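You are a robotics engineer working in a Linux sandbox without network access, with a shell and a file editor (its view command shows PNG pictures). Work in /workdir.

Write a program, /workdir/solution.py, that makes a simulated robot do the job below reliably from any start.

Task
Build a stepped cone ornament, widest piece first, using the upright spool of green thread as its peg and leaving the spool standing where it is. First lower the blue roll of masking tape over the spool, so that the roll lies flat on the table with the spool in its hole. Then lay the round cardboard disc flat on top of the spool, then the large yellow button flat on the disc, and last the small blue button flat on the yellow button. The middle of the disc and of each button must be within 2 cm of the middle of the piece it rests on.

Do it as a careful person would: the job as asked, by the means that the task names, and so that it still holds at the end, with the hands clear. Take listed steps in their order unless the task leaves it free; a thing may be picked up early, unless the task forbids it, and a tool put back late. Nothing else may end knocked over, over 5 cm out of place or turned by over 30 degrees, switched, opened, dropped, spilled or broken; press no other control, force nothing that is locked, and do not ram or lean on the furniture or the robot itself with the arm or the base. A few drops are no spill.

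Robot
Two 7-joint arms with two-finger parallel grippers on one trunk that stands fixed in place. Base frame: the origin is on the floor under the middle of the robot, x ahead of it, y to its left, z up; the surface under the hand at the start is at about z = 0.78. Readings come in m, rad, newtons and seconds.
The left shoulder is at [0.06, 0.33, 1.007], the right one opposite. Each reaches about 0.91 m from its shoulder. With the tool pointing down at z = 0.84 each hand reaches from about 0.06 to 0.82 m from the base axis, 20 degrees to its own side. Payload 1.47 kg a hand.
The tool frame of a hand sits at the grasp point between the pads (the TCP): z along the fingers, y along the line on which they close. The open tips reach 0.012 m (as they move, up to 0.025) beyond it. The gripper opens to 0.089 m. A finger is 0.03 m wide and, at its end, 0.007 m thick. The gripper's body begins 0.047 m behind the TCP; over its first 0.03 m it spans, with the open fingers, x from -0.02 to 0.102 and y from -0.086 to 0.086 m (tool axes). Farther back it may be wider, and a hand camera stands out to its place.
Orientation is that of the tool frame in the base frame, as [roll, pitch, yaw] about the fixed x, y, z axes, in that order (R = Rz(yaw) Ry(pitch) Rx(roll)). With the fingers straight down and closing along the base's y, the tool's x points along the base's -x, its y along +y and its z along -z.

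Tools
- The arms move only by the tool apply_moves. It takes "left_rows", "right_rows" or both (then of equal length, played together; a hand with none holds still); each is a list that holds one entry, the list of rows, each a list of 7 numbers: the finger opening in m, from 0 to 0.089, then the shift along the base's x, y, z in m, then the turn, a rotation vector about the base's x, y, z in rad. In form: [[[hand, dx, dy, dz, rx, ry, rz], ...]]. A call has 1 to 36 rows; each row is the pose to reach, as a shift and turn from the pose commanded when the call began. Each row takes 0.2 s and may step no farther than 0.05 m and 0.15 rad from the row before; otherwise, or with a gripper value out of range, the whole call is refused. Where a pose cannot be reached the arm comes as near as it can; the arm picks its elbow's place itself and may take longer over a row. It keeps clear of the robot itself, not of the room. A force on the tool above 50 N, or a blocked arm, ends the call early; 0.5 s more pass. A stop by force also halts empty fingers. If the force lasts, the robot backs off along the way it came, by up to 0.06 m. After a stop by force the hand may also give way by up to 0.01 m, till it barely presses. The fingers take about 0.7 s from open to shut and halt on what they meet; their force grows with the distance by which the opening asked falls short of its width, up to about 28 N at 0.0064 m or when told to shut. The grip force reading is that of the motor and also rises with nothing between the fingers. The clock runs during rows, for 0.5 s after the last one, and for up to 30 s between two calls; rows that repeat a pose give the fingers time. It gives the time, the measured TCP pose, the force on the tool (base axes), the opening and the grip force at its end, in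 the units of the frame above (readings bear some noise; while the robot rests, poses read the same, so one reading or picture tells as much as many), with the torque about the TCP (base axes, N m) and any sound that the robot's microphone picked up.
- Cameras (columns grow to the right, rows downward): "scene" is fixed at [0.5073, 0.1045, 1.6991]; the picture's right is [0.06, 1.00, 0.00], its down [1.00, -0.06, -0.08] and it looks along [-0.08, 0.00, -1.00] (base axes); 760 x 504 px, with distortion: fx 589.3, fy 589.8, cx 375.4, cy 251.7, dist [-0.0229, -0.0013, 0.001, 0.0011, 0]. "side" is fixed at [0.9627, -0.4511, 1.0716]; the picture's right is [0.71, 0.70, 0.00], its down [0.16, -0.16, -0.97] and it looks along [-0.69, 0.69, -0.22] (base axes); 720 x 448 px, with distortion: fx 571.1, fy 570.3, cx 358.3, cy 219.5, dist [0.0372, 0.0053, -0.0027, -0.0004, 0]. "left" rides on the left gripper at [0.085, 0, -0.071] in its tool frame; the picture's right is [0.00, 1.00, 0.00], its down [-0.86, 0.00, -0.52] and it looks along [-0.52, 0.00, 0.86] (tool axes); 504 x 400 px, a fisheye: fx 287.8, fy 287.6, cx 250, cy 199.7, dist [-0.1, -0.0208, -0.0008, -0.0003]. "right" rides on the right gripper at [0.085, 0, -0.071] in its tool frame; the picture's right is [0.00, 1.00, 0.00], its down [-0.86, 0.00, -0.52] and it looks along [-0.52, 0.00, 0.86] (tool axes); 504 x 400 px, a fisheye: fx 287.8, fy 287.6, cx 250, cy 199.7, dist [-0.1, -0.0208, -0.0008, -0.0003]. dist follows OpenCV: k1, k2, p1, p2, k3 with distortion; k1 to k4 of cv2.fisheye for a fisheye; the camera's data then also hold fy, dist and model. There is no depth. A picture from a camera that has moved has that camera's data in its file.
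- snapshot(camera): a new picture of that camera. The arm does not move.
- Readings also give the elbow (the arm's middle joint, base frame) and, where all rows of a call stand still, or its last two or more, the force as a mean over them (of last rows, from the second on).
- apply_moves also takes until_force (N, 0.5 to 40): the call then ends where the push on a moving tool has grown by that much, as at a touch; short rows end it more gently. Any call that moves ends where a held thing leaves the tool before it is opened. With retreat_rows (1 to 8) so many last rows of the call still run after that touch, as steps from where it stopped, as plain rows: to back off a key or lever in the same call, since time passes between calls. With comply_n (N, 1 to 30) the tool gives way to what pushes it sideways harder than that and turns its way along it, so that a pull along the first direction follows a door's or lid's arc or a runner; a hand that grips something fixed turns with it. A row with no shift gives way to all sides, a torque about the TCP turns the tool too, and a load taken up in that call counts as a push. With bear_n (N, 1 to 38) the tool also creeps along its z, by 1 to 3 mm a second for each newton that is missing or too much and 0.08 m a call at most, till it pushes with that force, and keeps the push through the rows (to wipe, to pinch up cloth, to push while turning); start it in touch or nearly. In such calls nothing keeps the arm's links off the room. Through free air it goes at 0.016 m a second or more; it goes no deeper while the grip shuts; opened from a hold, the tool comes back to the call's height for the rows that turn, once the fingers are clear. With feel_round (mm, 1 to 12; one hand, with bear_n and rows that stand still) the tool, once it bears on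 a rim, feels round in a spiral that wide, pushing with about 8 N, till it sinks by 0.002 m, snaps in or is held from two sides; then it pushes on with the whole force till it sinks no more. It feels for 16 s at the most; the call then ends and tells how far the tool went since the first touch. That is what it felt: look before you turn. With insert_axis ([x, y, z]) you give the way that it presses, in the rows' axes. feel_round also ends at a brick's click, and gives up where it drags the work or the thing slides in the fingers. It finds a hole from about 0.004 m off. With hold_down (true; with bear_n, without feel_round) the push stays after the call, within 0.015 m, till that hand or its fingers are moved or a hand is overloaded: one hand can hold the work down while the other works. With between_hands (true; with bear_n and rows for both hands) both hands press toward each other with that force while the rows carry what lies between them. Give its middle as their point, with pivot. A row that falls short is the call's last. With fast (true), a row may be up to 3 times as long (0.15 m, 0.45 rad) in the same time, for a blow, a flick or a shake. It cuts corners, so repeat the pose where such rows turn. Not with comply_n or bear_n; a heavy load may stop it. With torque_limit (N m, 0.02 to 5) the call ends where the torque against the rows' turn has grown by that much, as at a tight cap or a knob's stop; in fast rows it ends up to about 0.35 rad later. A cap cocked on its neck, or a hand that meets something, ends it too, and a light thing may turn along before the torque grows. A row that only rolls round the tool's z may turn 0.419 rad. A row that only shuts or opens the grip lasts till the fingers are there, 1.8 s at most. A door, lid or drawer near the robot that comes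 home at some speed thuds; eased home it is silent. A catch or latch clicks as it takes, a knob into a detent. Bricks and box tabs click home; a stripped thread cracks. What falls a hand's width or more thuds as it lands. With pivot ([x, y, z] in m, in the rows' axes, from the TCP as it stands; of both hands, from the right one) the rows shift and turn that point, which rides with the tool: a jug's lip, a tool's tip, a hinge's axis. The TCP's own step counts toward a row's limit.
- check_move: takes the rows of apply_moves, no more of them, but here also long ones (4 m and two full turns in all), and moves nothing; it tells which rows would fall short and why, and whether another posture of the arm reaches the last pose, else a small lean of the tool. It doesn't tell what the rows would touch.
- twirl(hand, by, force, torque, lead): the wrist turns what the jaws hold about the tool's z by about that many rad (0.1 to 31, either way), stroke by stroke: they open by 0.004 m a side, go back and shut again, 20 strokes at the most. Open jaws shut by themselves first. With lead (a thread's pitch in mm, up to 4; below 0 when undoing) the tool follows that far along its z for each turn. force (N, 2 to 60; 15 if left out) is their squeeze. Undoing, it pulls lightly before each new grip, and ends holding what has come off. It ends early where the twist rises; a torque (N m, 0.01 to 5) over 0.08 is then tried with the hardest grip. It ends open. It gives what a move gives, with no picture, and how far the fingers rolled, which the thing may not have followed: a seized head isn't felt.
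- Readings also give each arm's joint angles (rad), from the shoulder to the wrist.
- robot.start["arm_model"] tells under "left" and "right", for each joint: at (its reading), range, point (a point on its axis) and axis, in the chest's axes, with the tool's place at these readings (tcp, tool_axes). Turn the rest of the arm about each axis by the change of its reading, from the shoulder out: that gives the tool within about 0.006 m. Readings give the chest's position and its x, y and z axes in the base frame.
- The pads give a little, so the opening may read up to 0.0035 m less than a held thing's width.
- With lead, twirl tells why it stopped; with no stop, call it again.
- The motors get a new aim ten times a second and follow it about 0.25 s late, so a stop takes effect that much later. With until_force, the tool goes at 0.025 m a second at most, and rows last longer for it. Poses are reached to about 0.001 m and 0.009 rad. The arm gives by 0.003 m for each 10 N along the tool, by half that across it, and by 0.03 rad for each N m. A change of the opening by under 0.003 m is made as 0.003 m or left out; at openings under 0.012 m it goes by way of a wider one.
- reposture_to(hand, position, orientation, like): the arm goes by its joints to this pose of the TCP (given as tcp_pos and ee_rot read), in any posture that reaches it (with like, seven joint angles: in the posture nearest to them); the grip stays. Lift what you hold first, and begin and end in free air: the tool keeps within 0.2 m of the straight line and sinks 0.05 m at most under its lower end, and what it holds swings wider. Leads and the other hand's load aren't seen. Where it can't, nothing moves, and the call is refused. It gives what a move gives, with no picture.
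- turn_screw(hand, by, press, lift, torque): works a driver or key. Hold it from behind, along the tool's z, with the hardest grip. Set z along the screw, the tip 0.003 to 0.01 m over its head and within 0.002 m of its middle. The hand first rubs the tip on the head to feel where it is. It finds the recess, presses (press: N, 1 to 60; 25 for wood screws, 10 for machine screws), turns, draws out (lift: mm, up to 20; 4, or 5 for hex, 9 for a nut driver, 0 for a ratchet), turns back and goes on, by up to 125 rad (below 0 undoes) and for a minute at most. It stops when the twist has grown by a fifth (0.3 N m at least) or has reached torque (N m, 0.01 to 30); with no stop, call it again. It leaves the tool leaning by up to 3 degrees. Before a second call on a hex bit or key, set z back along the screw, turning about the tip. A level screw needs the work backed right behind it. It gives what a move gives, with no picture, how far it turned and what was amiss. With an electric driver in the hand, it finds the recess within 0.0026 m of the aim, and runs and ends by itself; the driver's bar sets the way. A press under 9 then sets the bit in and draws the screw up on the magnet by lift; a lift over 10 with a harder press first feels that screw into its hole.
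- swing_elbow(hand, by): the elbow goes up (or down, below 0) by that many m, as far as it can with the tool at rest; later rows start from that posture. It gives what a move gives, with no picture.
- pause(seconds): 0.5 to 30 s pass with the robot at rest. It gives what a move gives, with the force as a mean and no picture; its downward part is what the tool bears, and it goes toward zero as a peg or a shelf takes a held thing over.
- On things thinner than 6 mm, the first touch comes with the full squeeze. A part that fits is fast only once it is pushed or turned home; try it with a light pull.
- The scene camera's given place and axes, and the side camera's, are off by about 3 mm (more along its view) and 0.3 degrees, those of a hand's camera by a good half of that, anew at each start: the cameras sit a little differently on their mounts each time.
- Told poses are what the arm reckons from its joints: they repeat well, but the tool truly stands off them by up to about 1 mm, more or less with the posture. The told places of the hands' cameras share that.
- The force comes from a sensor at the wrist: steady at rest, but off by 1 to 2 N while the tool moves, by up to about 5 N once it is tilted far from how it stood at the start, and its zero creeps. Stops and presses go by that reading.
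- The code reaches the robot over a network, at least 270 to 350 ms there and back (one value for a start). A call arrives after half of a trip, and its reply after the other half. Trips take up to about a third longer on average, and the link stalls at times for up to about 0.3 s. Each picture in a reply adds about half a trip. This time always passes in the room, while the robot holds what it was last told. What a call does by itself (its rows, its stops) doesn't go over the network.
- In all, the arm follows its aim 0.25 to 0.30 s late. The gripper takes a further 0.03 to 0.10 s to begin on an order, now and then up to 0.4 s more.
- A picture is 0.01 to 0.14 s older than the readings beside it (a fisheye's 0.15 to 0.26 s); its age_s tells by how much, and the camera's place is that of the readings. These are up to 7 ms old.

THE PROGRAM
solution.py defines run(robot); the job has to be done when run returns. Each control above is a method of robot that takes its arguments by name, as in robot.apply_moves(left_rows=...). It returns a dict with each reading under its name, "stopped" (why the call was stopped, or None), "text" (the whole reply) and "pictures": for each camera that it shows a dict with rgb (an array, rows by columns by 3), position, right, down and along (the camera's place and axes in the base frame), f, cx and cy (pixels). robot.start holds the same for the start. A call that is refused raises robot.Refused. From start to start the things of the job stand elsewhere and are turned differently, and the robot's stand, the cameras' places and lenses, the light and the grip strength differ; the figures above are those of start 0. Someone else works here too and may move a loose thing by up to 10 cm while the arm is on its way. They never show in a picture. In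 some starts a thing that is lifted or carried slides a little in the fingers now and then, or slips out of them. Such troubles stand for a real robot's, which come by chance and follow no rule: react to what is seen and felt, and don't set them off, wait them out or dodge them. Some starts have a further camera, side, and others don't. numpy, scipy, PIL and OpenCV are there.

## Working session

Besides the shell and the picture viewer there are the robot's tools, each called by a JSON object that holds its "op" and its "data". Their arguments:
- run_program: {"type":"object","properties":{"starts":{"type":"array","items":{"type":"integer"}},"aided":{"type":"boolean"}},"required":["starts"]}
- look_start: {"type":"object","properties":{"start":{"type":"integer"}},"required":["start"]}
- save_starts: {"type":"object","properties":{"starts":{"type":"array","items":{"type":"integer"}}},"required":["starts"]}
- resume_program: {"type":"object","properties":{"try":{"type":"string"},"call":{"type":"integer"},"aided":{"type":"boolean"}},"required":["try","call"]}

Start 0 reads:
time: 0.0
left_tcp_pos: [0.3837, 0.2593, 1.0636]
left_ee_rot: [3.141, 0.0, -3.14]
left_contact_force: [0.0, 0.0, 0.0]
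left_ft_torque: [0.0, 0.0, 0.0]
left_grip_width: 0.0887
left_grasp_force: 0.1
left_joint angles: [0.801, -0.569, -0.44, 2.229, -0.232, 1.443, -2.686]
left_elbow: [-0.006, 0.4299, 1.2791]
right_tcp_pos: [0.4439, -0.1302, 1.0352]
right_ee_rot: [-3.142, -0.002, -3.14]
right_contact_force: [0.0, 0.0, 0.0]
right_ft_torque: [0.0, 0.0, 0.0]
right_grip_width: 0.0887
right_grasp_force: 0.2
right_joint angles: [1.0, -0.176, -0.48, 2.012, -0.084, 1.29, -2.592]
right_elbow: [0.077, -0.3481, 1.304]
chest position: [0.0, 0.0002, 1.007]
chest axes: [[1.0, -0.0002, 0.0], [0.0002, 1.0, 0.0], [0.0, 0.0, 1.0]]
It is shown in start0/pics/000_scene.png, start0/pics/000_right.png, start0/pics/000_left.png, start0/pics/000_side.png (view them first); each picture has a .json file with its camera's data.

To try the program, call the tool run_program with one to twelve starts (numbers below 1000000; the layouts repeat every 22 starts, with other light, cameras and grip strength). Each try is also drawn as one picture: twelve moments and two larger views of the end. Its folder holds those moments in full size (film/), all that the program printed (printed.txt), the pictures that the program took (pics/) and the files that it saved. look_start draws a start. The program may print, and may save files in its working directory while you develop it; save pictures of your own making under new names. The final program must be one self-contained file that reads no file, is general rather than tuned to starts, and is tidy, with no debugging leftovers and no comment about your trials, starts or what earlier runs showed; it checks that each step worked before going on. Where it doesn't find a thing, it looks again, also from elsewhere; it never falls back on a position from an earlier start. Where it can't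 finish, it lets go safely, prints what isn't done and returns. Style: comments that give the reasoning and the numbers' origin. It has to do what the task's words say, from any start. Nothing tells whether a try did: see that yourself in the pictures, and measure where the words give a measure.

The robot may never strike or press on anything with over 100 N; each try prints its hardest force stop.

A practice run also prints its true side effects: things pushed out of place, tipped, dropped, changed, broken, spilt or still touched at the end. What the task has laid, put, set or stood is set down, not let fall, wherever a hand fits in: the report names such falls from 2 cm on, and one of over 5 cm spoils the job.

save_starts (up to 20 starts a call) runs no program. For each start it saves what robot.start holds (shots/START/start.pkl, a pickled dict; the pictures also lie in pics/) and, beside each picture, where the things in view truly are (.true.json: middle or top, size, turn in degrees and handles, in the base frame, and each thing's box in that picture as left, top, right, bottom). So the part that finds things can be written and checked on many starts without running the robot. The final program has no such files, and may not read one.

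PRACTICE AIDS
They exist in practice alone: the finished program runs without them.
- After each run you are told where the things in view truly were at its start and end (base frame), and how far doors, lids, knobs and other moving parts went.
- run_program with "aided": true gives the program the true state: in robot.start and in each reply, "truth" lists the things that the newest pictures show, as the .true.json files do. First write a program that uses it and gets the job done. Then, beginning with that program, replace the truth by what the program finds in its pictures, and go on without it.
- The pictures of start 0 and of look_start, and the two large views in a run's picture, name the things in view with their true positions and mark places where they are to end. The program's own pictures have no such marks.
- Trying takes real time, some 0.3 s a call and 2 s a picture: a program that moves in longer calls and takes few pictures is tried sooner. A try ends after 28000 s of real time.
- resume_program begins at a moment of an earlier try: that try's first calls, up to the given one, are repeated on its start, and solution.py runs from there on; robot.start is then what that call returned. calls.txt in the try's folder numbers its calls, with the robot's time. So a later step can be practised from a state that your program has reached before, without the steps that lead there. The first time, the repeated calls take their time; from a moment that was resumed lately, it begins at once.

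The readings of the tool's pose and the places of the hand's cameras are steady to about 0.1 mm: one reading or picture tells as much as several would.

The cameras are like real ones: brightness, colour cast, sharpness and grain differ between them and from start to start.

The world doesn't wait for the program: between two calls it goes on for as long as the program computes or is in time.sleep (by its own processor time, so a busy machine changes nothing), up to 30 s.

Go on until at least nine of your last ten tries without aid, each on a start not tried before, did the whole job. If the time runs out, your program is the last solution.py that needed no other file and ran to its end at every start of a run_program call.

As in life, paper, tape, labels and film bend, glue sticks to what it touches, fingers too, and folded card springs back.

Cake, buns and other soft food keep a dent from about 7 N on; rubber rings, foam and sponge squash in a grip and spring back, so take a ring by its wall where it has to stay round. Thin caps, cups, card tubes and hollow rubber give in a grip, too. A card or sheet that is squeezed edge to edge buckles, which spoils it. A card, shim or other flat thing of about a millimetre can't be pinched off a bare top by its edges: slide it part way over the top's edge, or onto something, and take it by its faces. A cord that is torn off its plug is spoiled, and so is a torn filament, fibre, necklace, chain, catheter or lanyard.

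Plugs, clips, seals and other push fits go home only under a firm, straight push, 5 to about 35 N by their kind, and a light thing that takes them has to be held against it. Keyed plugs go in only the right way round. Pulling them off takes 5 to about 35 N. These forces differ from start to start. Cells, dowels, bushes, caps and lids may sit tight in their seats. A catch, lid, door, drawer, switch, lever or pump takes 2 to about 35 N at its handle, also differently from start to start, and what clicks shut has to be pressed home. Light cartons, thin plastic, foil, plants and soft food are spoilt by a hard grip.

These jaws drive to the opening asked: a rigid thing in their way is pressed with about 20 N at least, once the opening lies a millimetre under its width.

```bash
cd /workdir; ls -laR . | head -50; for f in start0/pics/*.json; do echo $f; cat $f; echo; done; nproc; free -g; python3 -c "import cv2, scipy, numpy, sys; print(cv2.__version__, scipy.__version__, numpy.__version__, sys.version)"
```

```text
.:
total 16
drwxr-xr-x  4 agent agent 4096 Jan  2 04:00 .
drwxr-xr-x 22 root  root  4096 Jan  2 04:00 ..
drwxr-xr-x  2 agent agent 4096 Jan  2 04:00 pics
drwxr-xr-x  3 agent agent 4096 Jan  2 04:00 start0

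./pics:
total 8
drwxr-xr-x 2 agent agent 4096 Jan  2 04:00 .
drwxr-xr-x 4 agent agent 4096 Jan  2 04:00 ..

./start0:
total 12
drwxr-xr-x 3 agent agent 4096 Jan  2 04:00 .
drwxr-xr-x 4 agent agent 4096 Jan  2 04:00 ..
drwxr-xr-x 2 agent agent 4096 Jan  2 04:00 pics

./start0/pics:
total 1720
drwxr-xr-x 2 agent agent   4096 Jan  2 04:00 .
drwxr-xr-x 3 agent agent   4096 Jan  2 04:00 ..
-rw-r--r-- 1 agent agent    272 Jan  1  1970 000_left.json
-rw-r--r-- 1 agent agent 330656 Jan  1  1970 000_left.png
-rw-r--r-- 1 agent agent    273 Jan  1  1970 000_right.json
-rw-r--r-- 1 agent agent 301391 Jan  1  1970 000_right.png
-rw-r--r-- 1 agent agent    274 Jan  1  1970 000_scene.json
-rw-r--r-- 1 agent agent 576842 Jan  1  1970 000_scene.png
-rw-r--r-- 1 agent agent    276 Jan  1  1970 000_side.json
-rw-r--r-- 1 agent agent 521637 Jan  1  1970 000_side.png
start0/pics/000_left.json
{"position": [0.2993, 0.2595, 1.1345], "right": [-0.0006, 1.0, -0.001], "down": [0.8557, 0.0011, 0.5175], "along": [0.5175, -0.0005, -0.8557], "f": 287.8, "cx": 250.0, "cy": 199.7, "fy": 287.6, "dist": [-0.1, -0.0208, -0.0008, -0.0003], "model": "fisheye", "age_s": 0.206}
start0/pics/000_right.json
{"position": [0.3595, -0.129, 1.1073], "right": [-0.0005, 1.0, -0.0014], "down": [0.8558, 0.0011, 0.5174], "along": [0.5174, -0.0009, -0.8558], "f": 287.8, "cx": 250.0, "cy": 199.7, "fy": 287.6, "dist": [-0.1, -0.0208, -0.0008, -0.0003], "model": "fisheye", "age_s": 0.178}
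start0/pics/000_scene.json
{"position": [0.5073, 0.1045, 1.6991], "right": [0.0623, 0.9981, 0.0], "down": [0.9951, -0.0621, -0.0773], "along": [-0.0772, 0.0048, -0.997], "f": 589.3, "cx": 375.4, "cy": 251.7, "fy": 589.8, "dist": [-0.0229, -0.0013, 0.001, 0.0011, 0], "model": "radial", "age_s": 0.123}
start0/pics/000_side.json
{"position": [0.9627, -0.4511, 1.0716], "right": [0.7112, 0.703, 0.0], "down": [0.1573, -0.1592, -0.9746], "along": [-0.6851, 0.6932, -0.2238], "f": 571.1, "cx": 358.3, "cy": 219.5, "fy": 570.3, "dist": [0.0372, 0.0053, -0.0027, -0.0004, 0], "model": "radial", "age_s": 0.132}
2
               total        used        free      shared  buff/cache   available
Mem:               3           0           3           0           0           3
Swap:              0           0           0
4.12.0 1.16.1 2.3.5 3.13.15 (main, Aug  5 2026, 12:25:43) [GCC 15.3.0]
```

View /workdir/start0/pics/000_scene.png

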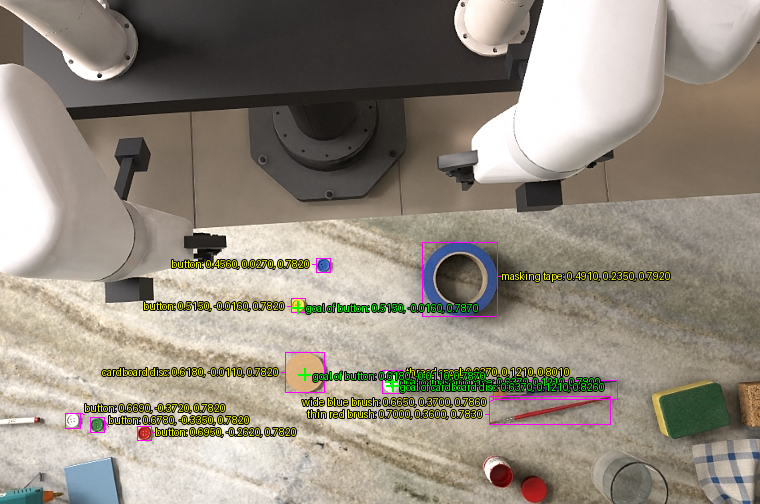

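View /workdir/start0/pics/000_right.png

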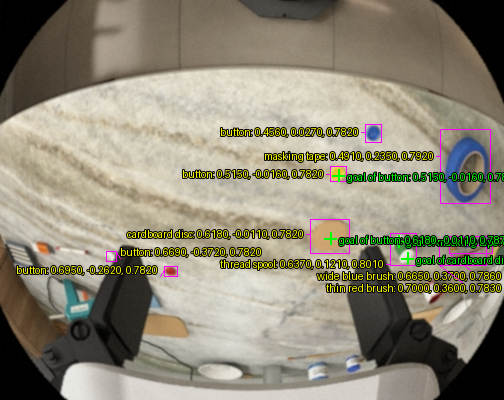

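View /workdir/start0/pics/000_left.png

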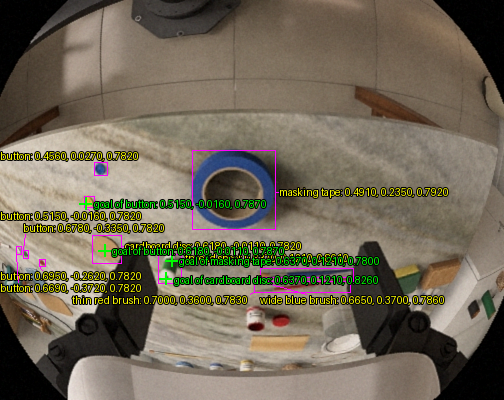

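View /workdir/start0/pics/000_side.png

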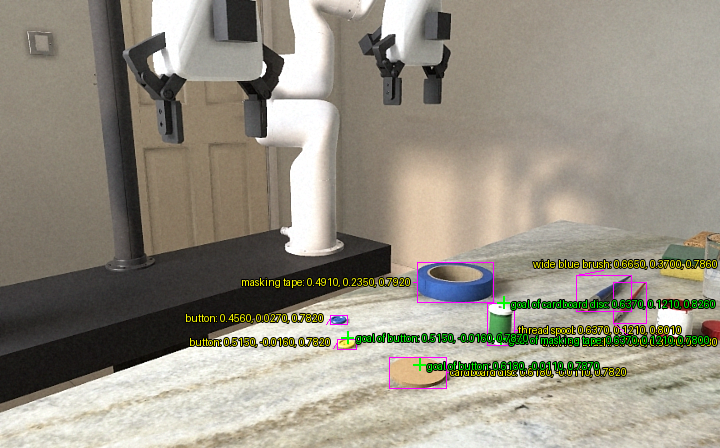

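{"op": "save_starts", "data": {"starts": [0,1,2,3,4,5,6,7,8,9,10,11,12,13,14,15,16,17,18,19]}}

```text
shots/0: start.pkl, pics/000_scene.true.json, pics/000_right.true.json, pics/000_left.true.json, pics/000_side.true.json
shots/1: start.pkl, pics/000_scene.true.json, pics/000_right.true.json, pics/000_left.true.json, pics/000_side.true.json
shots/2: start.pkl, pics/000_scene.true.json, pics/000_right.true.json, pics/000_left.true.json, pics/000_side.true.json
shots/3: start.pkl, pics/000_scene.true.json, pics/000_right.true.json, pics/000_left.true.json, pics/000_side.true.json
shots/4: start.pkl, pics/000_scene.true.json, pics/000_right.true.json, pics/000_left.true.json, pics/000_side.true.json
shots/5: start.pkl, pics/000_scene.true.json, pics/000_right.true.json, pics/000_left.true.json, pics/000_side.true.json
shots/6: start.pkl, pics/000_scene.true.json, pics/000_right.true.json, pics/000_left.true.json, pics/000_side.true.json
shots/7: start.pkl, pics/000_scene.true.json, pics/000_right.true.json, pics/000_left.true.json, pics/000_side.true.json
shots/8: start.pkl, pics/000_scene.true.json, pics/000_right.true.json, pics/000_left.true.json, pics/000_side.true.json
shots/9: start.pkl, pics/000_scene.true.json, pics/000_right.true.json, pics/000_left.true.json, pics/000_side.true.json
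shots/10: start.pkl, pics/000_scene.true.json, pics/000_right.true.json, pics/000_left.true.json, pics/000_side.true.json
shots/11: start.pkl, pics/000_scene.true.json, pics/000_right.true.json, pics/000_left.true.json, pics/000_side.true.json
shots/12: start.pkl, pics/000_scene.true.json, pics/000_right.true.json, pics/000_left.true.json, pics/000_side.true.json
shots/13: start.pkl, pics/000_scene.true.json, pics/000_right.true.json, pics/000_left.true.json, pics/000_side.true.json
shots/14: start.pkl, pics/000_scene.true.json, pics/000_right.true.json, pics/000_left.true.json, pics/000_side.true.json
shots/15: start.pkl, pics/000_scene.true.json, pics/000_right.true.json, pics/000_left.true.json, pics/000_side.true.json
shots/16: start.pkl, pics/000_scene.true.json, pics/000_right.true.json, pics/000_left.true.json, pics/000_side.true.json
shots/17: start.pkl, pics/000_scene.true.json, pics/000_right.true.json, pics/000_left.true.json, pics/000_side.true.json
shots/18: start.pkl, pics/000_scene.true.json, pics/000_right.true.json, pics/000_left.true.json, pics/000_side.true.json
shots/19: start.pkl, pics/000_scene.true.json, pics/000_right.true.json, pics/000_left.true.json, pics/000_side.true.json
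```

{"op": "save_starts", "data": {"starts": [20,21,22,23,24,25,26,27,28,29,30,31,32,33,34,35,36,37,38,39]}}

```text
shots/20: start.pkl, pics/000_scene.true.json, pics/000_right.true.json, pics/000_left.true.json, pics/000_side.true.json
shots/21: start.pkl, pics/000_scene.true.json, pics/000_right.true.json, pics/000_left.true.json, pics/000_side.true.json
shots/22: start.pkl, pics/000_scene.true.json, pics/000_right.true.json, pics/000_left.true.json, pics/000_side.true.json
shots/23: start.pkl, pics/000_scene.true.json, pics/000_right.true.json, pics/000_left.true.json, pics/000_side.true.json
shots/24: start.pkl, pics/000_scene.true.json, pics/000_right.true.json, pics/000_left.true.json, pics/000_side.true.json
shots/25: start.pkl, pics/000_scene.true.json, pics/000_right.true.json, pics/000_left.true.json, pics/000_side.true.json
shots/26: start.pkl, pics/000_scene.true.json, pics/000_right.true.json, pics/000_left.true.json, pics/000_side.true.json
shots/27: start.pkl, pics/000_scene.true.json, pics/000_right.true.json, pics/000_left.true.json, pics/000_side.true.json
shots/28: start.pkl, pics/000_scene.true.json, pics/000_right.true.json, pics/000_left.true.json, pics/000_side.true.json
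shots/29: start.pkl, pics/000_scene.true.json, pics/000_right.true.json, pics/000_left.true.json, pics/000_side.true.json
shots/30: start.pkl, pics/000_scene.true.json, pics/000_right.true.json, pics/000_left.true.json, pics/000_side.true.json
shots/31: start.pkl, pics/000_scene.true.json, pics/000_right.true.json, pics/000_left.true.json, pics/000_side.true.json
shots/32: start.pkl, pics/000_scene.true.json, pics/000_right.true.json, pics/000_left.true.json, pics/000_side.true.json
shots/33: start.pkl, pics/000_scene.true.json, pics/000_right.true.json, pics/000_left.true.json, pics/000_side.true.json
shots/34: start.pkl, pics/000_scene.true.json, pics/000_right.true.json, pics/000_left.true.json, pics/000_side.true.json
shots/35: start.pkl, pics/000_scene.true.json, pics/000_right.true.json, pics/000_left.true.json, pics/000_side.true.json
shots/36: start.pkl, pics/000_scene.true.json, pics/000_right.true.json, pics/000_left.true.json, pics/000_side.true.json
shots/37: start.pkl, pics/000_scene.true.json, pics/000_right.true.json, pics/000_left.true.json, pics/000_side.true.json
shots/38: start.pkl, pics/000_scene.true.json, pics/000_right.true.json, pics/000_left.true.json, pics/000_side.true.json
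shots/39: start.pkl, pics/000_scene.true.json, pics/000_right.true.json, pics/000_left.true.json, pics/000_side.true.json
```

```bash
cd /workdir; ls shots | wc -l; ls -la shots/0 shots/0/pics; cat shots/0/pics/000_scene.true.json; python3 -c "
import pickle
d=pickle.load(open('shots/0/start.pkl','rb'))
for k,v in d.items():
    if k=='pictures':
        for c,p in v.items(): print(c,{a:(b if a!='rgb' else b.shape) for a,b in p.items()})
    else: print(k,':',repr(v))
"
```

```text
40
shots/0:
total 3268
drwxr-xr-x  3 agent agent    4096 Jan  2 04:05 .
drwxr-xr-x 42 agent agent    4096 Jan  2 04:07 ..
drwxr-xr-x  2 agent agent    4096 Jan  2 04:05 pics
-rw-r--r--  1 agent agent 3331873 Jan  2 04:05 start.pkl

shots/0/pics:
total 1720
drwxr-xr-x 2 agent agent   4096 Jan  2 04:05 .
drwxr-xr-x 3 agent agent   4096 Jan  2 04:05 ..
-rw-r--r-- 1 agent agent    272 Jan  1  1970 000_left.json
-rw-r--r-- 1 agent agent 326889 Jan  1  1970 000_left.png
-rw-r--r-- 1 agent agent   1808 Jan  1  1970 000_left.true.json
-rw-r--r-- 1 agent agent    273 Jan  1  1970 000_right.json
-rw-r--r-- 1 agent agent 291442 Jan  1  1970 000_right.png
-rw-r--r-- 1 agent agent   1789 Jan  1  1970 000_right.true.json
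-rw-r--r-- 1 agent agent    274 Jan  1  1970 000_scene.json
-rw-r--r-- 1 agent agent 558705 Jan  1  1970 000_scene.png
-rw-r--r-- 1 agent agent   1815 Jan  1  1970 000_scene.true.json
-rw-r--r-- 1 agent agent    276 Jan  1  1970 000_side.json
-rw-r--r-- 1 agent agent 533914 Jan  1  1970 000_side.png
-rw-r--r-- 1 agent agent   1731 Jan  1  1970 000_side.true.json
{"time_s": 0.0, "things": [{"name": "masking tape", "centre": [0.491, 0.235, 0.792], "size": [0.112, 0.112, 0.025], "yaw": -13.0, "tilt": 0, "foot_top_z": [0.78, 0.805], "box": [422, 242, 497, 316]}, {"name": "marble table", "top": [0.785, 0.0, 0.78], "size": [1.56, 0.77], "yaw": -90.0}, {"name": "cardboard disc", "centre": [0.618, -0.011, 0.782], "size": [0.06, 0.06, 0.004], "yaw": -43.0, "tilt": 0, "foot_top_z": [0.78, 0.784], "box": [285, 352, 324, 392]}, {"name": "thread spool", "centre": [0.637, 0.121, 0.801], "size": [0.028, 0.028, 0.043], "yaw": -90.0, "tilt": 0, "foot_top_z": [0.78, 0.823], "box": [382, 370, 402, 393]}, {"name": "button", "centre": [0.515, -0.016, 0.782], "size": [0.022, 0.021, 0.004], "yaw": 139.0, "tilt": 0, "foot_top_z": [0.78, 0.784], "box": [291, 298, 305, 312]}, {"name": "button", "centre": [0.456, 0.027, 0.782], "size": [0.022, 0.021, 0.004], "yaw": 109.0, "tilt": 0, "foot_top_z": [0.78, 0.784], "box": [316, 258, 330, 272]}, {"name": "button", "centre": [0.695, -0.262, 0.782], "size": [0.022, 0.021, 0.004], "yaw": -90.0, "tilt": 0, "foot_top_z": [0.78, 0.784], "box": [137, 426, 151, 440]}, {"name": "button", "centre": [0.678, -0.335, 0.782], "size": [0.022, 0.021, 0.004], "yaw": 51.0, "tilt": 0, "foot_top_z": [0.78, 0.784], "box": [90, 417, 104, 432]}, {"name": "wide blue brush", "centre": [0.665, 0.37, 0.786], "size": [0.19, 0.018, 0.012], "yaw": -88.0, "tilt": 0, "foot_top_z": [0.78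, 0.792], "box": [493, 380, 617, 399]}, {"name": "button", "centre": [0.669, -0.372, 0.782], "size": [0.022, 0.021, 0.004], "yaw": 98.0, "tilt": 0, "foot_top_z": [0.78, 0.784], "box": [65, 413, 80, 428]}, {"name": "thin red brush", "centre": [0.7, 0.36, 0.783], "size": [0.19, 0.006, 0.006], "yaw": -82.0, "tilt": 0, "foot_top_z": [0.78, 0.786], "box": [489, 396, 610, 424]}]}stopped : None
text : 'time: 0.0\nleft_tcp_pos: [0.3837, 0.2593, 1.0636]\nleft_ee_rot: [3.141, 0.0, -3.14]\nleft_contact_force: [0.0, 0.0, 0.0]\nleft_ft_torque: [0.0, 0.0, 0.0]\nleft_grip_width: 0.0887\nleft_grasp_force: 0.1\nleft_joint angles: [0.801, -0.569, -0.44, 2.229, -0.232, 1.443, -2.686]\nleft_elbow: [-0.006, 0.4299, 1.2791]\nright_tcp_pos: [0.4439, -0.1302, 1.0352]\nright_ee_rot: [-3.142, -0.002, -3.14]\nright_contact_force: [0.0, 0.0, 0.0]\nright_ft_torque: [0.0, 0.0, 0.0]\nright_grip_width: 0.0887\nright_grasp_force: 0.2\nright_joint angles: [1.0, -0.176, -0.48, 2.012, -0.084, 1.29, -2.592]\nright_elbow: [0.077, -0.3481, 1.304]\nchest position: [0.0, 0.0002, 1.007]\nchest axes: [[1.0, -0.0002, 0.0], [0.0002, 1.0, 0.0], [0.0, 0.0, 1.0]]'
time : 0.0
left_tcp_pos : [0.3837, 0.2593, 1.0636]
left_ee_rot : [3.141, 0.0, -3.14]
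left_contact_force : [0.0, 0.0, 0.0]
left_ft_torque : [0.0, 0.0, 0.0]
left_grip_width : 0.0887
left_grasp_force : 0.1
left_joint angles : [0.801, -0.569, -0.44, 2.229, -0.232, 1.443, -2.686]
left_elbow : [-0.006, 0.4299, 1.2791]
right_tcp_pos : [0.4439, -0.1302, 1.0352]
right_ee_rot : [-3.142, -0.002, -3.14]
right_contact_force : [0.0, 0.0, 0.0]
right_ft_torque : [0.0, 0.0, 0.0]
right_grip_width : 0.0887
right_grasp_force : 0.2
right_joint angles : [1.0, -0.176, -0.48, 2.012, -0.084, 1.29, -2.592]
right_elbow : [0.077, -0.3481, 1.304]
chest position : [0.0, 0.0002, 1.007]
chest axes : [[1.0, -0.0002, 0.0], [0.0002, 1.0, 0.0], [0.0, 0.0, 1.0]]
scene {'position': array([0.5073, 0.1045, 1.6991]), 'right': array([0.0623, 0.9981, 0.    ]), 'down': array([ 0.9951, -0.0621, -0.0773]), 'along': array([-0.0772,  0.0048, -0.997 ]), 'f': 589.3, 'cx': 375.4, 'cy': 251.7, 'fy': 589.8, 'dist': array([-0.0229, -0.0013,  0.001 ,  0.0011,  0.    ]), 'model': 'radial', 'age_s': 0.123, 'rgb': (504, 760, 3)}
right {'position': array([ 0.3595, -0.129 ,  1.1073]), 'right': array([-5.0e-04,  1.0e+00, -1.4e-03]), 'down': array([0.8558, 0.0011, 0.5174]), 'along': array([ 0.5174, -0.0009, -0.8558]), 'f': 287.8, 'cx': 250.0, 'cy': 199.7, 'fy': 287.6, 'dist': array([-0.1   , -0.0208, -0.0008, -0.0003]), 'model': 'fisheye', 'age_s': 0.178, 'rgb': (400, 504, 3)}
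left {'position': array([0.2993, 0.2595, 1.1345]), 'right': array([-6.e-04,  1.e+00, -1.e-03]), 'down': array([0.8557, 0.0011, 0.5175]), 'along': array([ 5.175e-01, -5.000e-04, -8.557e-01]), 'f': 287.8, 'cx': 250.0, 'cy': 199.7, 'fy': 287.6, 'dist': array([-0.1   , -0.0208, -0.0008, -0.0003]), 'model': 'fisheye', 'age_s': 0.206, 'rgb': (400, 504, 3)}
side {'position': array([ 0.9627, -0.4511,  1.0716]), 'right': array([0.7112, 0.703 , 0.    ]), 'down': array([ 0.1573, -0.1592, -0.9746]), 'along': array([-0.6851,  0.6932, -0.2238]), 'f': 571.1, 'cx': 358.3, 'cy': 219.5, 'fy': 570.3, 'dist': array([ 0.0372,  0.0053, -0.0027, -0.0004,  0.    ]), 'model': 'radial', 'age_s': 0.132, 'rgb': (448, 720, 3)}
arm_model : {'left': {'at': [0.80111, -0.5695, -0.4393, 2.22826, -0.2323, 1.44251, -2.68554], 'range': [[-3.05433, 3.05433], [-2.02458, 2.05949], [-3.05433, 3.05433], [-0.05236, 3.15905], [-3.05433, 3.05433], [-1.65806, 3.10669], [-3.05433, 3.05433]], 'point': [[0.06, 0.33, 0.0], [0.06, 0.33, 0.0], [-0.0499, 0.4435, 0.2468], [-0.0061, 0.4303, 0.2724], [0.3156, 0.2929, 0.3032], [0.3156, 0.2929, 0.3032], [0.3838, 0.2594, 0.2062]], 'axis': [[0.0, 0.0, -1.0], [0.7182, 0.6959, 0.0], [0.3752, -0.3873, -0.8422], [0.4008, 0.887, -0.2293], [-0.8909, 0.4357, 0.1283], [0.4392, 0.8984, -0.001], [0.0008, 0.0007, 1.0]], 'slides': [False, False, False, False, False, False, False], 'tcp': [0.3837, 0.2593, 0.0564], 'tool_axes': [[-1.0, -0.0013, 0.0008], [-0.0013, 1.0, -0.0007], [-0.0008, -0.0007, -1.0]]}, 'right': {'at': [1.00042, -0.1768, -0.47909, 2.01184, -0.08465, 1.28927, -2.59164], 'range': [[-3.05433, 3.05433], [-2.02458, 2.05949], [-3.05433, 3.05433], [-0.05236, 3.15905], [-3.05433, 3.05433], [-1.65806, 3.10669], [-3.05433, 3.05433]], 'point': [[0.06, -0.33, 0.0], [0.06, -0.33, 0.0], [0.0322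, -0.3734, 0.2884], [0.0773, -0.3478, 0.2966], [0.3793, -0.1698, 0.2752], [0.3793, -0.1698, 0.2752], [0.4439, -0.1301, 0.1781]], 'axis': [[0.0, 0.0, 1.0], [-0.8417, 0.5399, 0.0], [-0.095, -0.1481, 0.9844], [-0.5019, 0.8611, 0.0811], [0.818, 0.503, -0.279], [-0.5239, 0.8518, -0.0001], [-0.0011, -0.0008, -1.0]], 'slides': [False, False, False, False, False, False, False], 'tcp': [0.4437, -0.1302, 0.0283], 'tool_axes': [[-1.0, -0.0014, 0.0011], [-0.0014, 1.0, -0.0008], [-0.0011, -0.0008, -1.0]]}}
```

```bash
cd /workdir; python3 -c "
import json,pickle
for s in range(40):
    T={}
    for c in ['scene','left','right','side']:
        try: t=json.load(open(f'shots/{s}/pics/000_{c}.true.json'))['things']
        except Exception as e: print('no',c); continue
        for x in t: T[(x['name'],tuple(x.get('centre',x.get('top'))))]=x
    d=pickle.load(open(f'shots/{s}/start.pkl','rb'))
    print('==',s,d['left_tcp_pos'],d['right_tcp_pos'],d['chest position'],d['pictures']['scene']['position'],list(d['pictures']))
    if s<23:
      print('   ','; '.join(f\"{k[0].split()[-1]} {k[1][0]:.3f},{k[1][1]:.3f}\"+(f' z{k[1][2]} {x[\"size\"]} yaw{x[\"yaw\"]}' if 'table' in k[0] else '') for k,x in T.items()))
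      print('   ',set((k[0],tuple(x['size'])) for k,x in T.items() if 'brush' not in k[0] and 'table' not in k[0]) if s<4 else '')
"
python3 -c "
import cv2,numpy as np
for k in range(2):
    ims=[cv2.imread(f'/workdir/shots/{s}/pics/000_scene.png') for s in range(k*12,k*12+12)]
    ims=[cv2.resize(i,(608,403)) for i in ims]
    for j,i in enumerate(ims): cv2.putText(i,str(k*12+j),(5,25),0,0.9,(0,0,255),2)
    cv2.imwrite(f'/tmp/m{k}.png',np.vstack([np.hstack(ims[r*3:r*3+3]) for r in range(4)]))
"
```

```text
== 0 [0.3837, 0.2593, 1.0636] [0.4439, -0.1302, 1.0352] [0.0, 0.0002, 1.007] [0.5073 0.1045 1.6991] ['scene', 'right', 'left', 'side']
    tape 0.491,0.235; table 0.785,0.000 z0.78 [1.56, 0.77] yaw-90.0; disc 0.618,-0.011; spool 0.637,0.121; button 0.515,-0.016; button 0.456,0.027; button 0.695,-0.262; button 0.678,-0.335; brush 0.665,0.370; button 0.669,-0.372; brush 0.700,0.360
    {('masking tape', (0.112, 0.112, 0.025)), ('thread spool', (0.028, 0.028, 0.043)), ('button', (0.022, 0.021, 0.004)), ('cardboard disc', (0.06, 0.06, 0.004))}
== 1 [0.4117, 0.2107, 1.0397] [0.43, -0.1713, 1.0123] [-0.0, -0.0001, 1.007] [0.6037 0.0376 1.7837] ['scene', 'right', 'left', 'side']
    tape 0.433,0.328; table 0.785,0.000 z0.78 [1.56, 0.77] yaw-90.0; disc 0.451,-0.145; spool 0.760,0.175; button 0.592,-0.172; button 0.470,0.012; button 0.695,-0.262; button 0.678,-0.335; brush 0.665,0.370; button 0.669,-0.372; brush 0.700,0.360; crayon 0.665,-0.470; pot 0.780,0.270; tile 0.770,-0.345
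    {('button', (0.022, 0.021, 0.004)), ('crayon', (0.092, 0.008, 0.008)), ('thread spool', (0.028, 0.028, 0.043)), ('cardboard disc', (0.06, 0.06, 0.004)), ('masking tape', (0.112, 0.112, 0.025)), ('red paint pot', (0.036, 0.036, 0.045)), ('drip tile', (0.075, 0.075, 0.006))}
== 2 [0.3676, 0.1345, 1.0867] [0.4191, -0.1968, 1.0239] [0.0001, -0.0, 1.007] [ 0.6648 -0.1078  1.6942] ['scene', 'right', 'left', 'side']
    tape 0.535,0.201; table 0.785,-0.050 z0.78 [1.56, 0.77] yaw-90.0; disc 0.568,-0.156; spool 0.675,0.065; button 0.652,-0.151; button 0.462,-0.064; button 0.695,-0.312; button 0.678,-0.385; button 0.669,-0.422
    {('masking tape', (0.112, 0.112, 0.025)), ('thread spool', (0.028, 0.028, 0.043)), ('button', (0.022, 0.021, 0.004)), ('cardboard disc', (0.06, 0.06, 0.004))}
== 3 [0.4124, 0.2099, 1.0547] [0.4547, -0.0855, 1.0033] [-0.0, 0.0, 1.0071] [0.6677 0.2267 2.0625] ['scene', 'right', 'left', 'side']
    tape 0.391,0.291; table 0.735,0.000 z0.78 [1.56, 0.77] yaw-90.0; disc 0.375,-0.078; spool 0.608,0.075; button 0.446,0.041; button 0.479,0.072; button 0.645,-0.262; brush 0.615,0.370; button 0.628,-0.335; brush 0.650,0.360; button 0.619,-0.372; pot 0.730,0.270; tile 0.720,-0.345
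    {('button', (0.022, 0.021, 0.004)), ('thread spool', (0.028, 0.028, 0.043)), ('red paint pot', (0.036, 0.036, 0.045)), ('masking tape', (0.112, 0.112, 0.025)), ('cardboard disc', (0.06, 0.06, 0.004)), ('drip tile', (0.075, 0.075, 0.006))}
== 4 [0.4187, 0.1974, 1.0703] [0.3732, -0.1182, 1.0792] [0.0001, -0.0002, 1.007] [ 0.5221 -0.039   1.7224] ['scene', 'right', 'left', 'side']
    tape 0.493,0.233; table 0.785,0.000 z0.78 [1.56, 0.77] yaw-90.0; disc 0.449,-0.106; spool 0.546,0.070; button 0.505,-0.224; button 0.582,-0.021; brush 0.665,0.370; brush 0.700,0.360
    
== 5 [0.3871, 0.061, 1.0687] [0.4382, -0.3526, 1.0483] [-0.0001, 0.0, 1.0068] [ 0.1562 -0.1102  2.1273] ['scene', 'right', 'left', 'side']
    tape 0.297,0.158; table 0.635,-0.150 z0.78 [1.56, 0.77] yaw-90.0; disc 0.273,-0.165; spool 0.588,-0.129; button 0.383,-0.145; button 0.404,-0.066; button 0.545,-0.412; button 0.528,-0.485; button 0.519,-0.522; brush 0.515,0.220; tile 0.620,-0.495; brush 0.550,0.210; pot 0.630,0.120; crayon 0.515,-0.620; gun 0.620,-0.620; trigger 0.620,-0.614
    
== 6 [0.4537, 0.0914, 0.9992] [0.3903, -0.2484, 1.0512] [-0.0, -0.0, 1.0069] [0.5196 0.0868 1.7622] ['scene', 'right', 'left', 'side']
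    tape 0.543,0.223; table 0.785,-0.100 z0.78 [1.56, 0.77] yaw-90.0; disc 0.459,-0.231; spool 0.672,-0.141; button 0.613,-0.248; button 0.527,-0.041; brush 0.665,0.270; brush 0.700,0.260; pot 0.780,0.170; button 0.695,-0.362; button 0.678,-0.435; cap 0.815,0.225; button 0.669,-0.472
    
== 7 [0.4355, 0.1562, 1.0667] [0.362, -0.1486, 1.0915] [0.0001, -0.0001, 1.007] [0.6939 0.1106 1.6482] ['scene', 'right', 'left', 'side']
    tape 0.449,0.134; table 0.785,0.000 z0.78 [1.56, 0.77] yaw-90.0; disc 0.563,-0.118; spool 0.648,0.073; button 0.568,-0.029; button 0.478,0.006; brush 0.665,0.370; brush 0.700,0.360
    
== 8 [0.4304, 0.1704, 1.0139] [0.4336, -0.162, 1.0177] [-0.0, -0.0, 1.007] [0.5583 0.3649 2.0001] ['scene', 'right', 'left', 'side']
    tape 0.499,0.190; table 0.735,-0.050 z0.78 [1.56, 0.77] yaw-90.0; disc 0.451,-0.162; spool 0.545,0.034; button 0.501,-0.218; button 0.506,-0.050; brush 0.615,0.320; brush 0.650,0.310; button 0.645,-0.312; pot 0.730,0.220; button 0.628,-0.385; button 0.619,-0.422; cap 0.765,0.275; tile 0.720,-0.395; glass 0.750,0.400
    
== 9 [0.4469, 0.1213, 1.0295] [0.4149, -0.2059, 1.0788] [0.0001, 0.0002, 1.007] [ 0.7213 -0.0674  1.64  ] ['scene', 'right', 'left', 'side']
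    tape 0.494,0.127; table 0.785,0.000 z0.78 [1.56, 0.77] yaw-90.0; disc 0.497,-0.104; spool 0.651,-0.034; button 0.564,-0.203; button 0.544,0.034; brush 0.665,0.370; button 0.695,-0.262; button 0.678,-0.335; brush 0.700,0.360; button 0.669,-0.372; pot 0.780,0.270
    
== 10 [0.5047, 0.2761, 1.0046] [0.3787, -0.0981, 1.0789] [-0.0001, -0.0, 1.007] [0.6479 0.1472 1.69  ] ['scene', 'right', 'left', 'side']
    tape 0.596,0.021; table 0.785,0.050 z0.78 [1.56, 0.77] yaw-90.0; disc 0.469,-0.005; spool 0.593,0.136; button 0.413,0.003; button 0.426,0.079; brush 0.665,0.420; brush 0.700,0.410; pot 0.780,0.320; cap 0.815,0.375; glass 0.800,0.500; button 0.695,-0.212
    
== 11 [0.3681, 0.1349, 1.0772] [0.4426, -0.1351, 1.0035] [0.0001, 0.0, 1.0071] [0.7211 0.043  1.7085] ['scene', 'right', 'left', 'side']
    tape 0.543,0.215; table 0.785,0.000 z0.78 [1.56, 0.77] yaw-90.0; disc 0.473,-0.135; spool 0.632,0.068; button 0.631,-0.166; button 0.441,0.039; button 0.695,-0.262; button 0.678,-0.335; button 0.669,-0.372; tile 0.770,-0.345
    
== 12 [0.4318, 0.1662, 1.0519] [0.4201, -0.1955, 1.0827] [0.0, -0.0, 1.007] [0.4881 0.0517 1.6852] ['scene', 'right', 'left', 'side']
    tape 0.630,0.148; table 0.735,0.000 z0.78 [1.56, 0.77] yaw-90.0; disc 0.473,-0.089; spool 0.608,-0.052; button 0.498,0.005; button 0.478,0.041; brush 0.615,0.370; button 0.645,-0.262; button 0.628,-0.335; brush 0.650,0.360; button 0.619,-0.372; pot 0.730,0.270; crayon 0.615,-0.470
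    
== 13 [0.4402, 0.2373, 1.0209] [0.4424, -0.1357, 1.0427] [0.0, 0.0, 1.0069] [0.6925 0.164  1.6461] ['scene', 'right', 'left', 'side']
    tape 0.518,0.195; table 0.785,0.050 z0.78 [1.56, 0.77] yaw-90.0; disc 0.562,-0.014; spool 0.699,0.077; button 0.533,-0.081; button 0.450,0.052; brush 0.665,0.420; button 0.695,-0.212; button 0.678,-0.285; brush 0.700,0.410; button 0.669,-0.322; pot 0.780,0.320; crayon 0.665,-0.420; tile 0.770,-0.295
    
== 14 [0.3993, 0.2341, 1.0567] [0.3851, -0.0708, 1.0778] [0.0002, 0.0001, 1.007] [ 0.7721 -0.1403  1.9877] ['scene', 'right', 'left', 'side']
    tape 0.510,0.111; table 0.735,0.050 z0.78 [1.56, 0.77] yaw-90.0; disc 0.387,0.008; spool 0.692,0.089; button 0.557,-0.026; button 0.571,0.247; brush 0.615,0.420; brush 0.650,0.410; button 0.645,-0.212; pot 0.730,0.320; button 0.628,-0.285
    
== 15 [0.4383, 0.2289, 1.0653] [0.3659, -0.1389, 1.1055] [-0.0, -0.0, 1.0072] [0.7079 0.0663 1.736 ] ['scene', 'right', 'left', 'side']
    tape 0.549,0.311; table 0.785,0.000 z0.78 [1.56, 0.77] yaw-90.0; disc 0.552,-0.116; spool 0.718,0.082; button 0.582,-0.211; button 0.510,0.004; brush 0.665,0.370; brush 0.700,0.360; pot 0.780,0.270
    
== 16 [0.4619, 0.2668, 1.005] [0.363, -0.1468, 1.0955] [-0.0, -0.0002, 1.007] [0.631  0.1195 1.7344] ['scene', 'right', 'left', 'side']
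    tape 0.491,0.269; table 0.785,0.000 z0.78 [1.56, 0.77] yaw-90.0; disc 0.493,-0.112; spool 0.746,0.086; button 0.576,-0.070; button 0.477,0.023; brush 0.665,0.370; brush 0.700,0.360; pot 0.780,0.270; cap 0.815,0.325; glass 0.800,0.450; sponge 0.710,0.570
    
== 17 [0.4373, 0.1515, 1.0049] [0.4284, -0.1744, 1.0358] [-0.0, -0.0, 1.0071] [ 0.5933 -0.007   1.7152] ['scene', 'right', 'left', 'side']
    tape 0.640,0.105; table 0.735,0.000 z0.78 [1.56, 0.77] yaw-90.0; disc 0.436,-0.122; spool 0.550,0.026; button 0.560,-0.139; button 0.346,0.070; button 0.645,-0.262; brush 0.615,0.370; button 0.628,-0.335; brush 0.650,0.360; button 0.619,-0.372; pot 0.730,0.270; tile 0.720,-0.345; crayon 0.615,-0.470; cap 0.765,0.325
    
== 18 [0.4555, 0.0828, 1.0309] [0.4612, -0.2332, 0.9988] [-0.0001, 0.0002, 1.007] [0.4914 0.003  1.7391] ['scene', 'right', 'left', 'side']
    tape 0.517,0.211; table 0.785,-0.100 z0.78 [1.56, 0.77] yaw-90.0; disc 0.574,-0.122; spool 0.457,-0.149; button 0.599,-0.193; button 0.576,-0.021; button 0.695,-0.362; brush 0.665,0.270; button 0.678,-0.435; button 0.669,-0.472; brush 0.700,0.260; pot 0.780,0.170; tile 0.770,-0.445; crayon 0.665,-0.570
    
== 19 [0.3735, 0.1158, 1.0963] [0.3483, -0.1795, 1.0983] [0.0, -0.0, 1.007] [0.1092 0.0256 2.0833] ['scene', 'right', 'left', 'side']
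    tape 0.286,0.119; table 0.585,-0.100 z0.78 [1.56, 0.77] yaw-90.0; disc 0.355,-0.131; spool 0.652,-0.054; button 0.326,-0.074; button 0.443,-0.021; brush 0.465,0.270; brush 0.500,0.260; pot 0.580,0.170; button 0.495,-0.362; cap 0.615,0.225; button 0.478,-0.435; glass 0.600,0.350; button 0.469,-0.472
    
== 20 [0.4248, 0.1828, 1.0307] [0.3776, -0.1044, 1.0799] [0.0002, -0.0, 1.0072] [0.5525 0.1155 1.6714] ['scene', 'right', 'left', 'side']
    tape 0.514,0.238; table 0.735,0.050 z0.78 [1.56, 0.77] yaw-90.0; disc 0.522,-0.050; spool 0.663,0.017; button 0.487,0.016; button 0.486,0.105; brush 0.615,0.420; brush 0.650,0.410; pot 0.730,0.320; button 0.645,-0.212; button 0.628,-0.285; button 0.619,-0.322
    
== 21 [0.4563, 0.2513, 1.0752] [0.4403, -0.1419, 1.0131] [0.0001, -0.0001, 1.0069] [0.2379 0.1086 1.7392] ['scene', 'right', 'left', 'side']
    tape 0.728,0.193; table 0.735,0.050 z0.78 [1.56, 0.77] yaw-90.0; disc 0.406,-0.102; spool 0.585,0.057; button 0.453,-0.013; button 0.400,0.028; button 0.645,-0.212; button 0.628,-0.285; button 0.619,-0.322; brush 0.615,0.420; brush 0.650,0.410; tile 0.720,-0.295; pot 0.730,0.320; crayon 0.615,-0.420; gun 0.720,-0.420; trigger 0.720,-0.414
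    
== 22 [0.4095, 0.2165, 1.0865] [0.4473, -0.1204, 1.0223] [0.0, -0.0002, 1.0069] [ 0.5395 -0.0264  1.6895] ['scene', 'right', 'left', 'side']
    tape 0.491,0.235; table 0.785,0.000 z0.78 [1.56, 0.77] yaw-90.0; disc 0.618,-0.011; spool 0.637,0.121; button 0.515,-0.016; button 0.456,0.027; button 0.695,-0.262; button 0.678,-0.335; button 0.669,-0.372; brush 0.665,0.370; brush 0.700,0.360
    
== 23 [0.3994, 0.2347, 1.0417] [0.3815, -0.0887, 1.0949] [-0.0, -0.0001, 1.007] [ 0.6191 -0.0775  1.7642] ['scene', 'right', 'left', 'side']
== 24 [0.348, 0.1788, 1.1012] [0.4227, -0.189, 1.026] [0.0, -0.0, 1.0069] [0.7601 0.018  1.6749] ['scene', 'right', 'left', 'side']
== 25 [0.3805, 0.264, 1.107] [0.3776, -0.1041, 1.0987] [0.0002, -0.0, 1.0071] [ 0.637  -0.0623  1.6876] ['scene', 'right', 'left', 'side']
== 26 [0.3577, 0.1591, 1.1038] [0.4142, -0.2044, 1.0642] [-0.0001, -0.0001, 1.007] [ 0.409  -0.0319  1.7328] ['scene', 'right', 'left', 'side']
== 27 [0.4514, 0.1049, 1.0523] [0.3886, -0.2524, 1.0511] [-0.0001, -0.0002, 1.0071] [ 0.4871 -0.1806  1.7192] ['scene', 'right', 'left', 'side']
== 28 [0.4417, 0.1387, 1.0598] [0.3744, -0.2723, 1.0818] [-0.0001, -0.0002, 1.007] [0.6162 0.1523 1.7344] ['scene', 'right', 'left', 'side']
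== 29 [0.4297, 0.1742, 1.0379] [0.3773, -0.1041, 1.1069] [-0.0001, -0.0, 1.0069] [0.3068 0.0057 1.6913] ['scene', 'right', 'left', 'side']
== 30 [0.4475, 0.1173, 1.0211] [0.4164, -0.2012, 1.0146] [-0.0001, 0.0002, 1.0067] [ 0.5845 -0.1276  1.6835] ['scene', 'right', 'left', 'side']
== 31 [0.4399, 0.1434, 1.0316] [0.3984, -0.2362, 1.0478] [-0.0002, 0.0001, 1.007] [ 0.6985 -0.0618  1.6415] ['scene', 'right', 'left', 'side']
== 32 [0.381, 0.2633, 1.0592] [0.4537, -0.0897, 1.0004] [-0.0, -0.0002, 1.0068] [ 0.6604 -0.1114  1.6602] ['scene', 'right', 'left', 'side']
== 33 [0.4067, 0.2204, 1.0388] [0.3511, -0.1729, 1.1021] [-0.0002, 0.0, 1.0068] [0.6163 0.0473 1.7424] ['scene', 'right', 'left', 'side']
== 34 [0.3571, 0.5987, 1.0765] [0.4275, -0.1784, 1.0053] [-0.0001, 0.0002, 1.007] [ 0.3282 -0.0725  1.7637] ['scene', 'right', 'left', 'side']
== 35 [0.4192, 0.1964, 1.0252] [0.3666, -0.1387, 1.0775] [-0.0001, -0.0, 1.007] [0.561  0.0754 1.6767] ['scene', 'right', 'left', 'side']
== 36 [0.406, 0.2231, 1.0741] [0.3706, -0.1272, 1.0967] [-0.0001, -0.0001, 1.007] [ 0.2978 -0.0591  1.698 ] ['scene', 'right', 'left', 'side']
== 37 [0.4198, 0.1945, 1.0324] [0.4387, -0.1469, 1.0298] [-0.0, -0.0, 1.0069] [0.4558 0.1902 2.1086] ['scene', 'right', 'left', 'side']
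== 38 [0.4213, 0.1915, 1.0253] [0.4615, -0.1746, 1.0643] [0.0001, -0.0, 1.007] [0.9176 0.2531 1.994 ] ['scene', 'right', 'left', 'side']
== 39 [0.4189, 0.1972, 1.0549] [0.433, -0.1621, 1.0499] [0.0001, 0.0001, 1.007] [0.288  0.0835 1.7265] ['scene', 'right', 'left', 'side']
```

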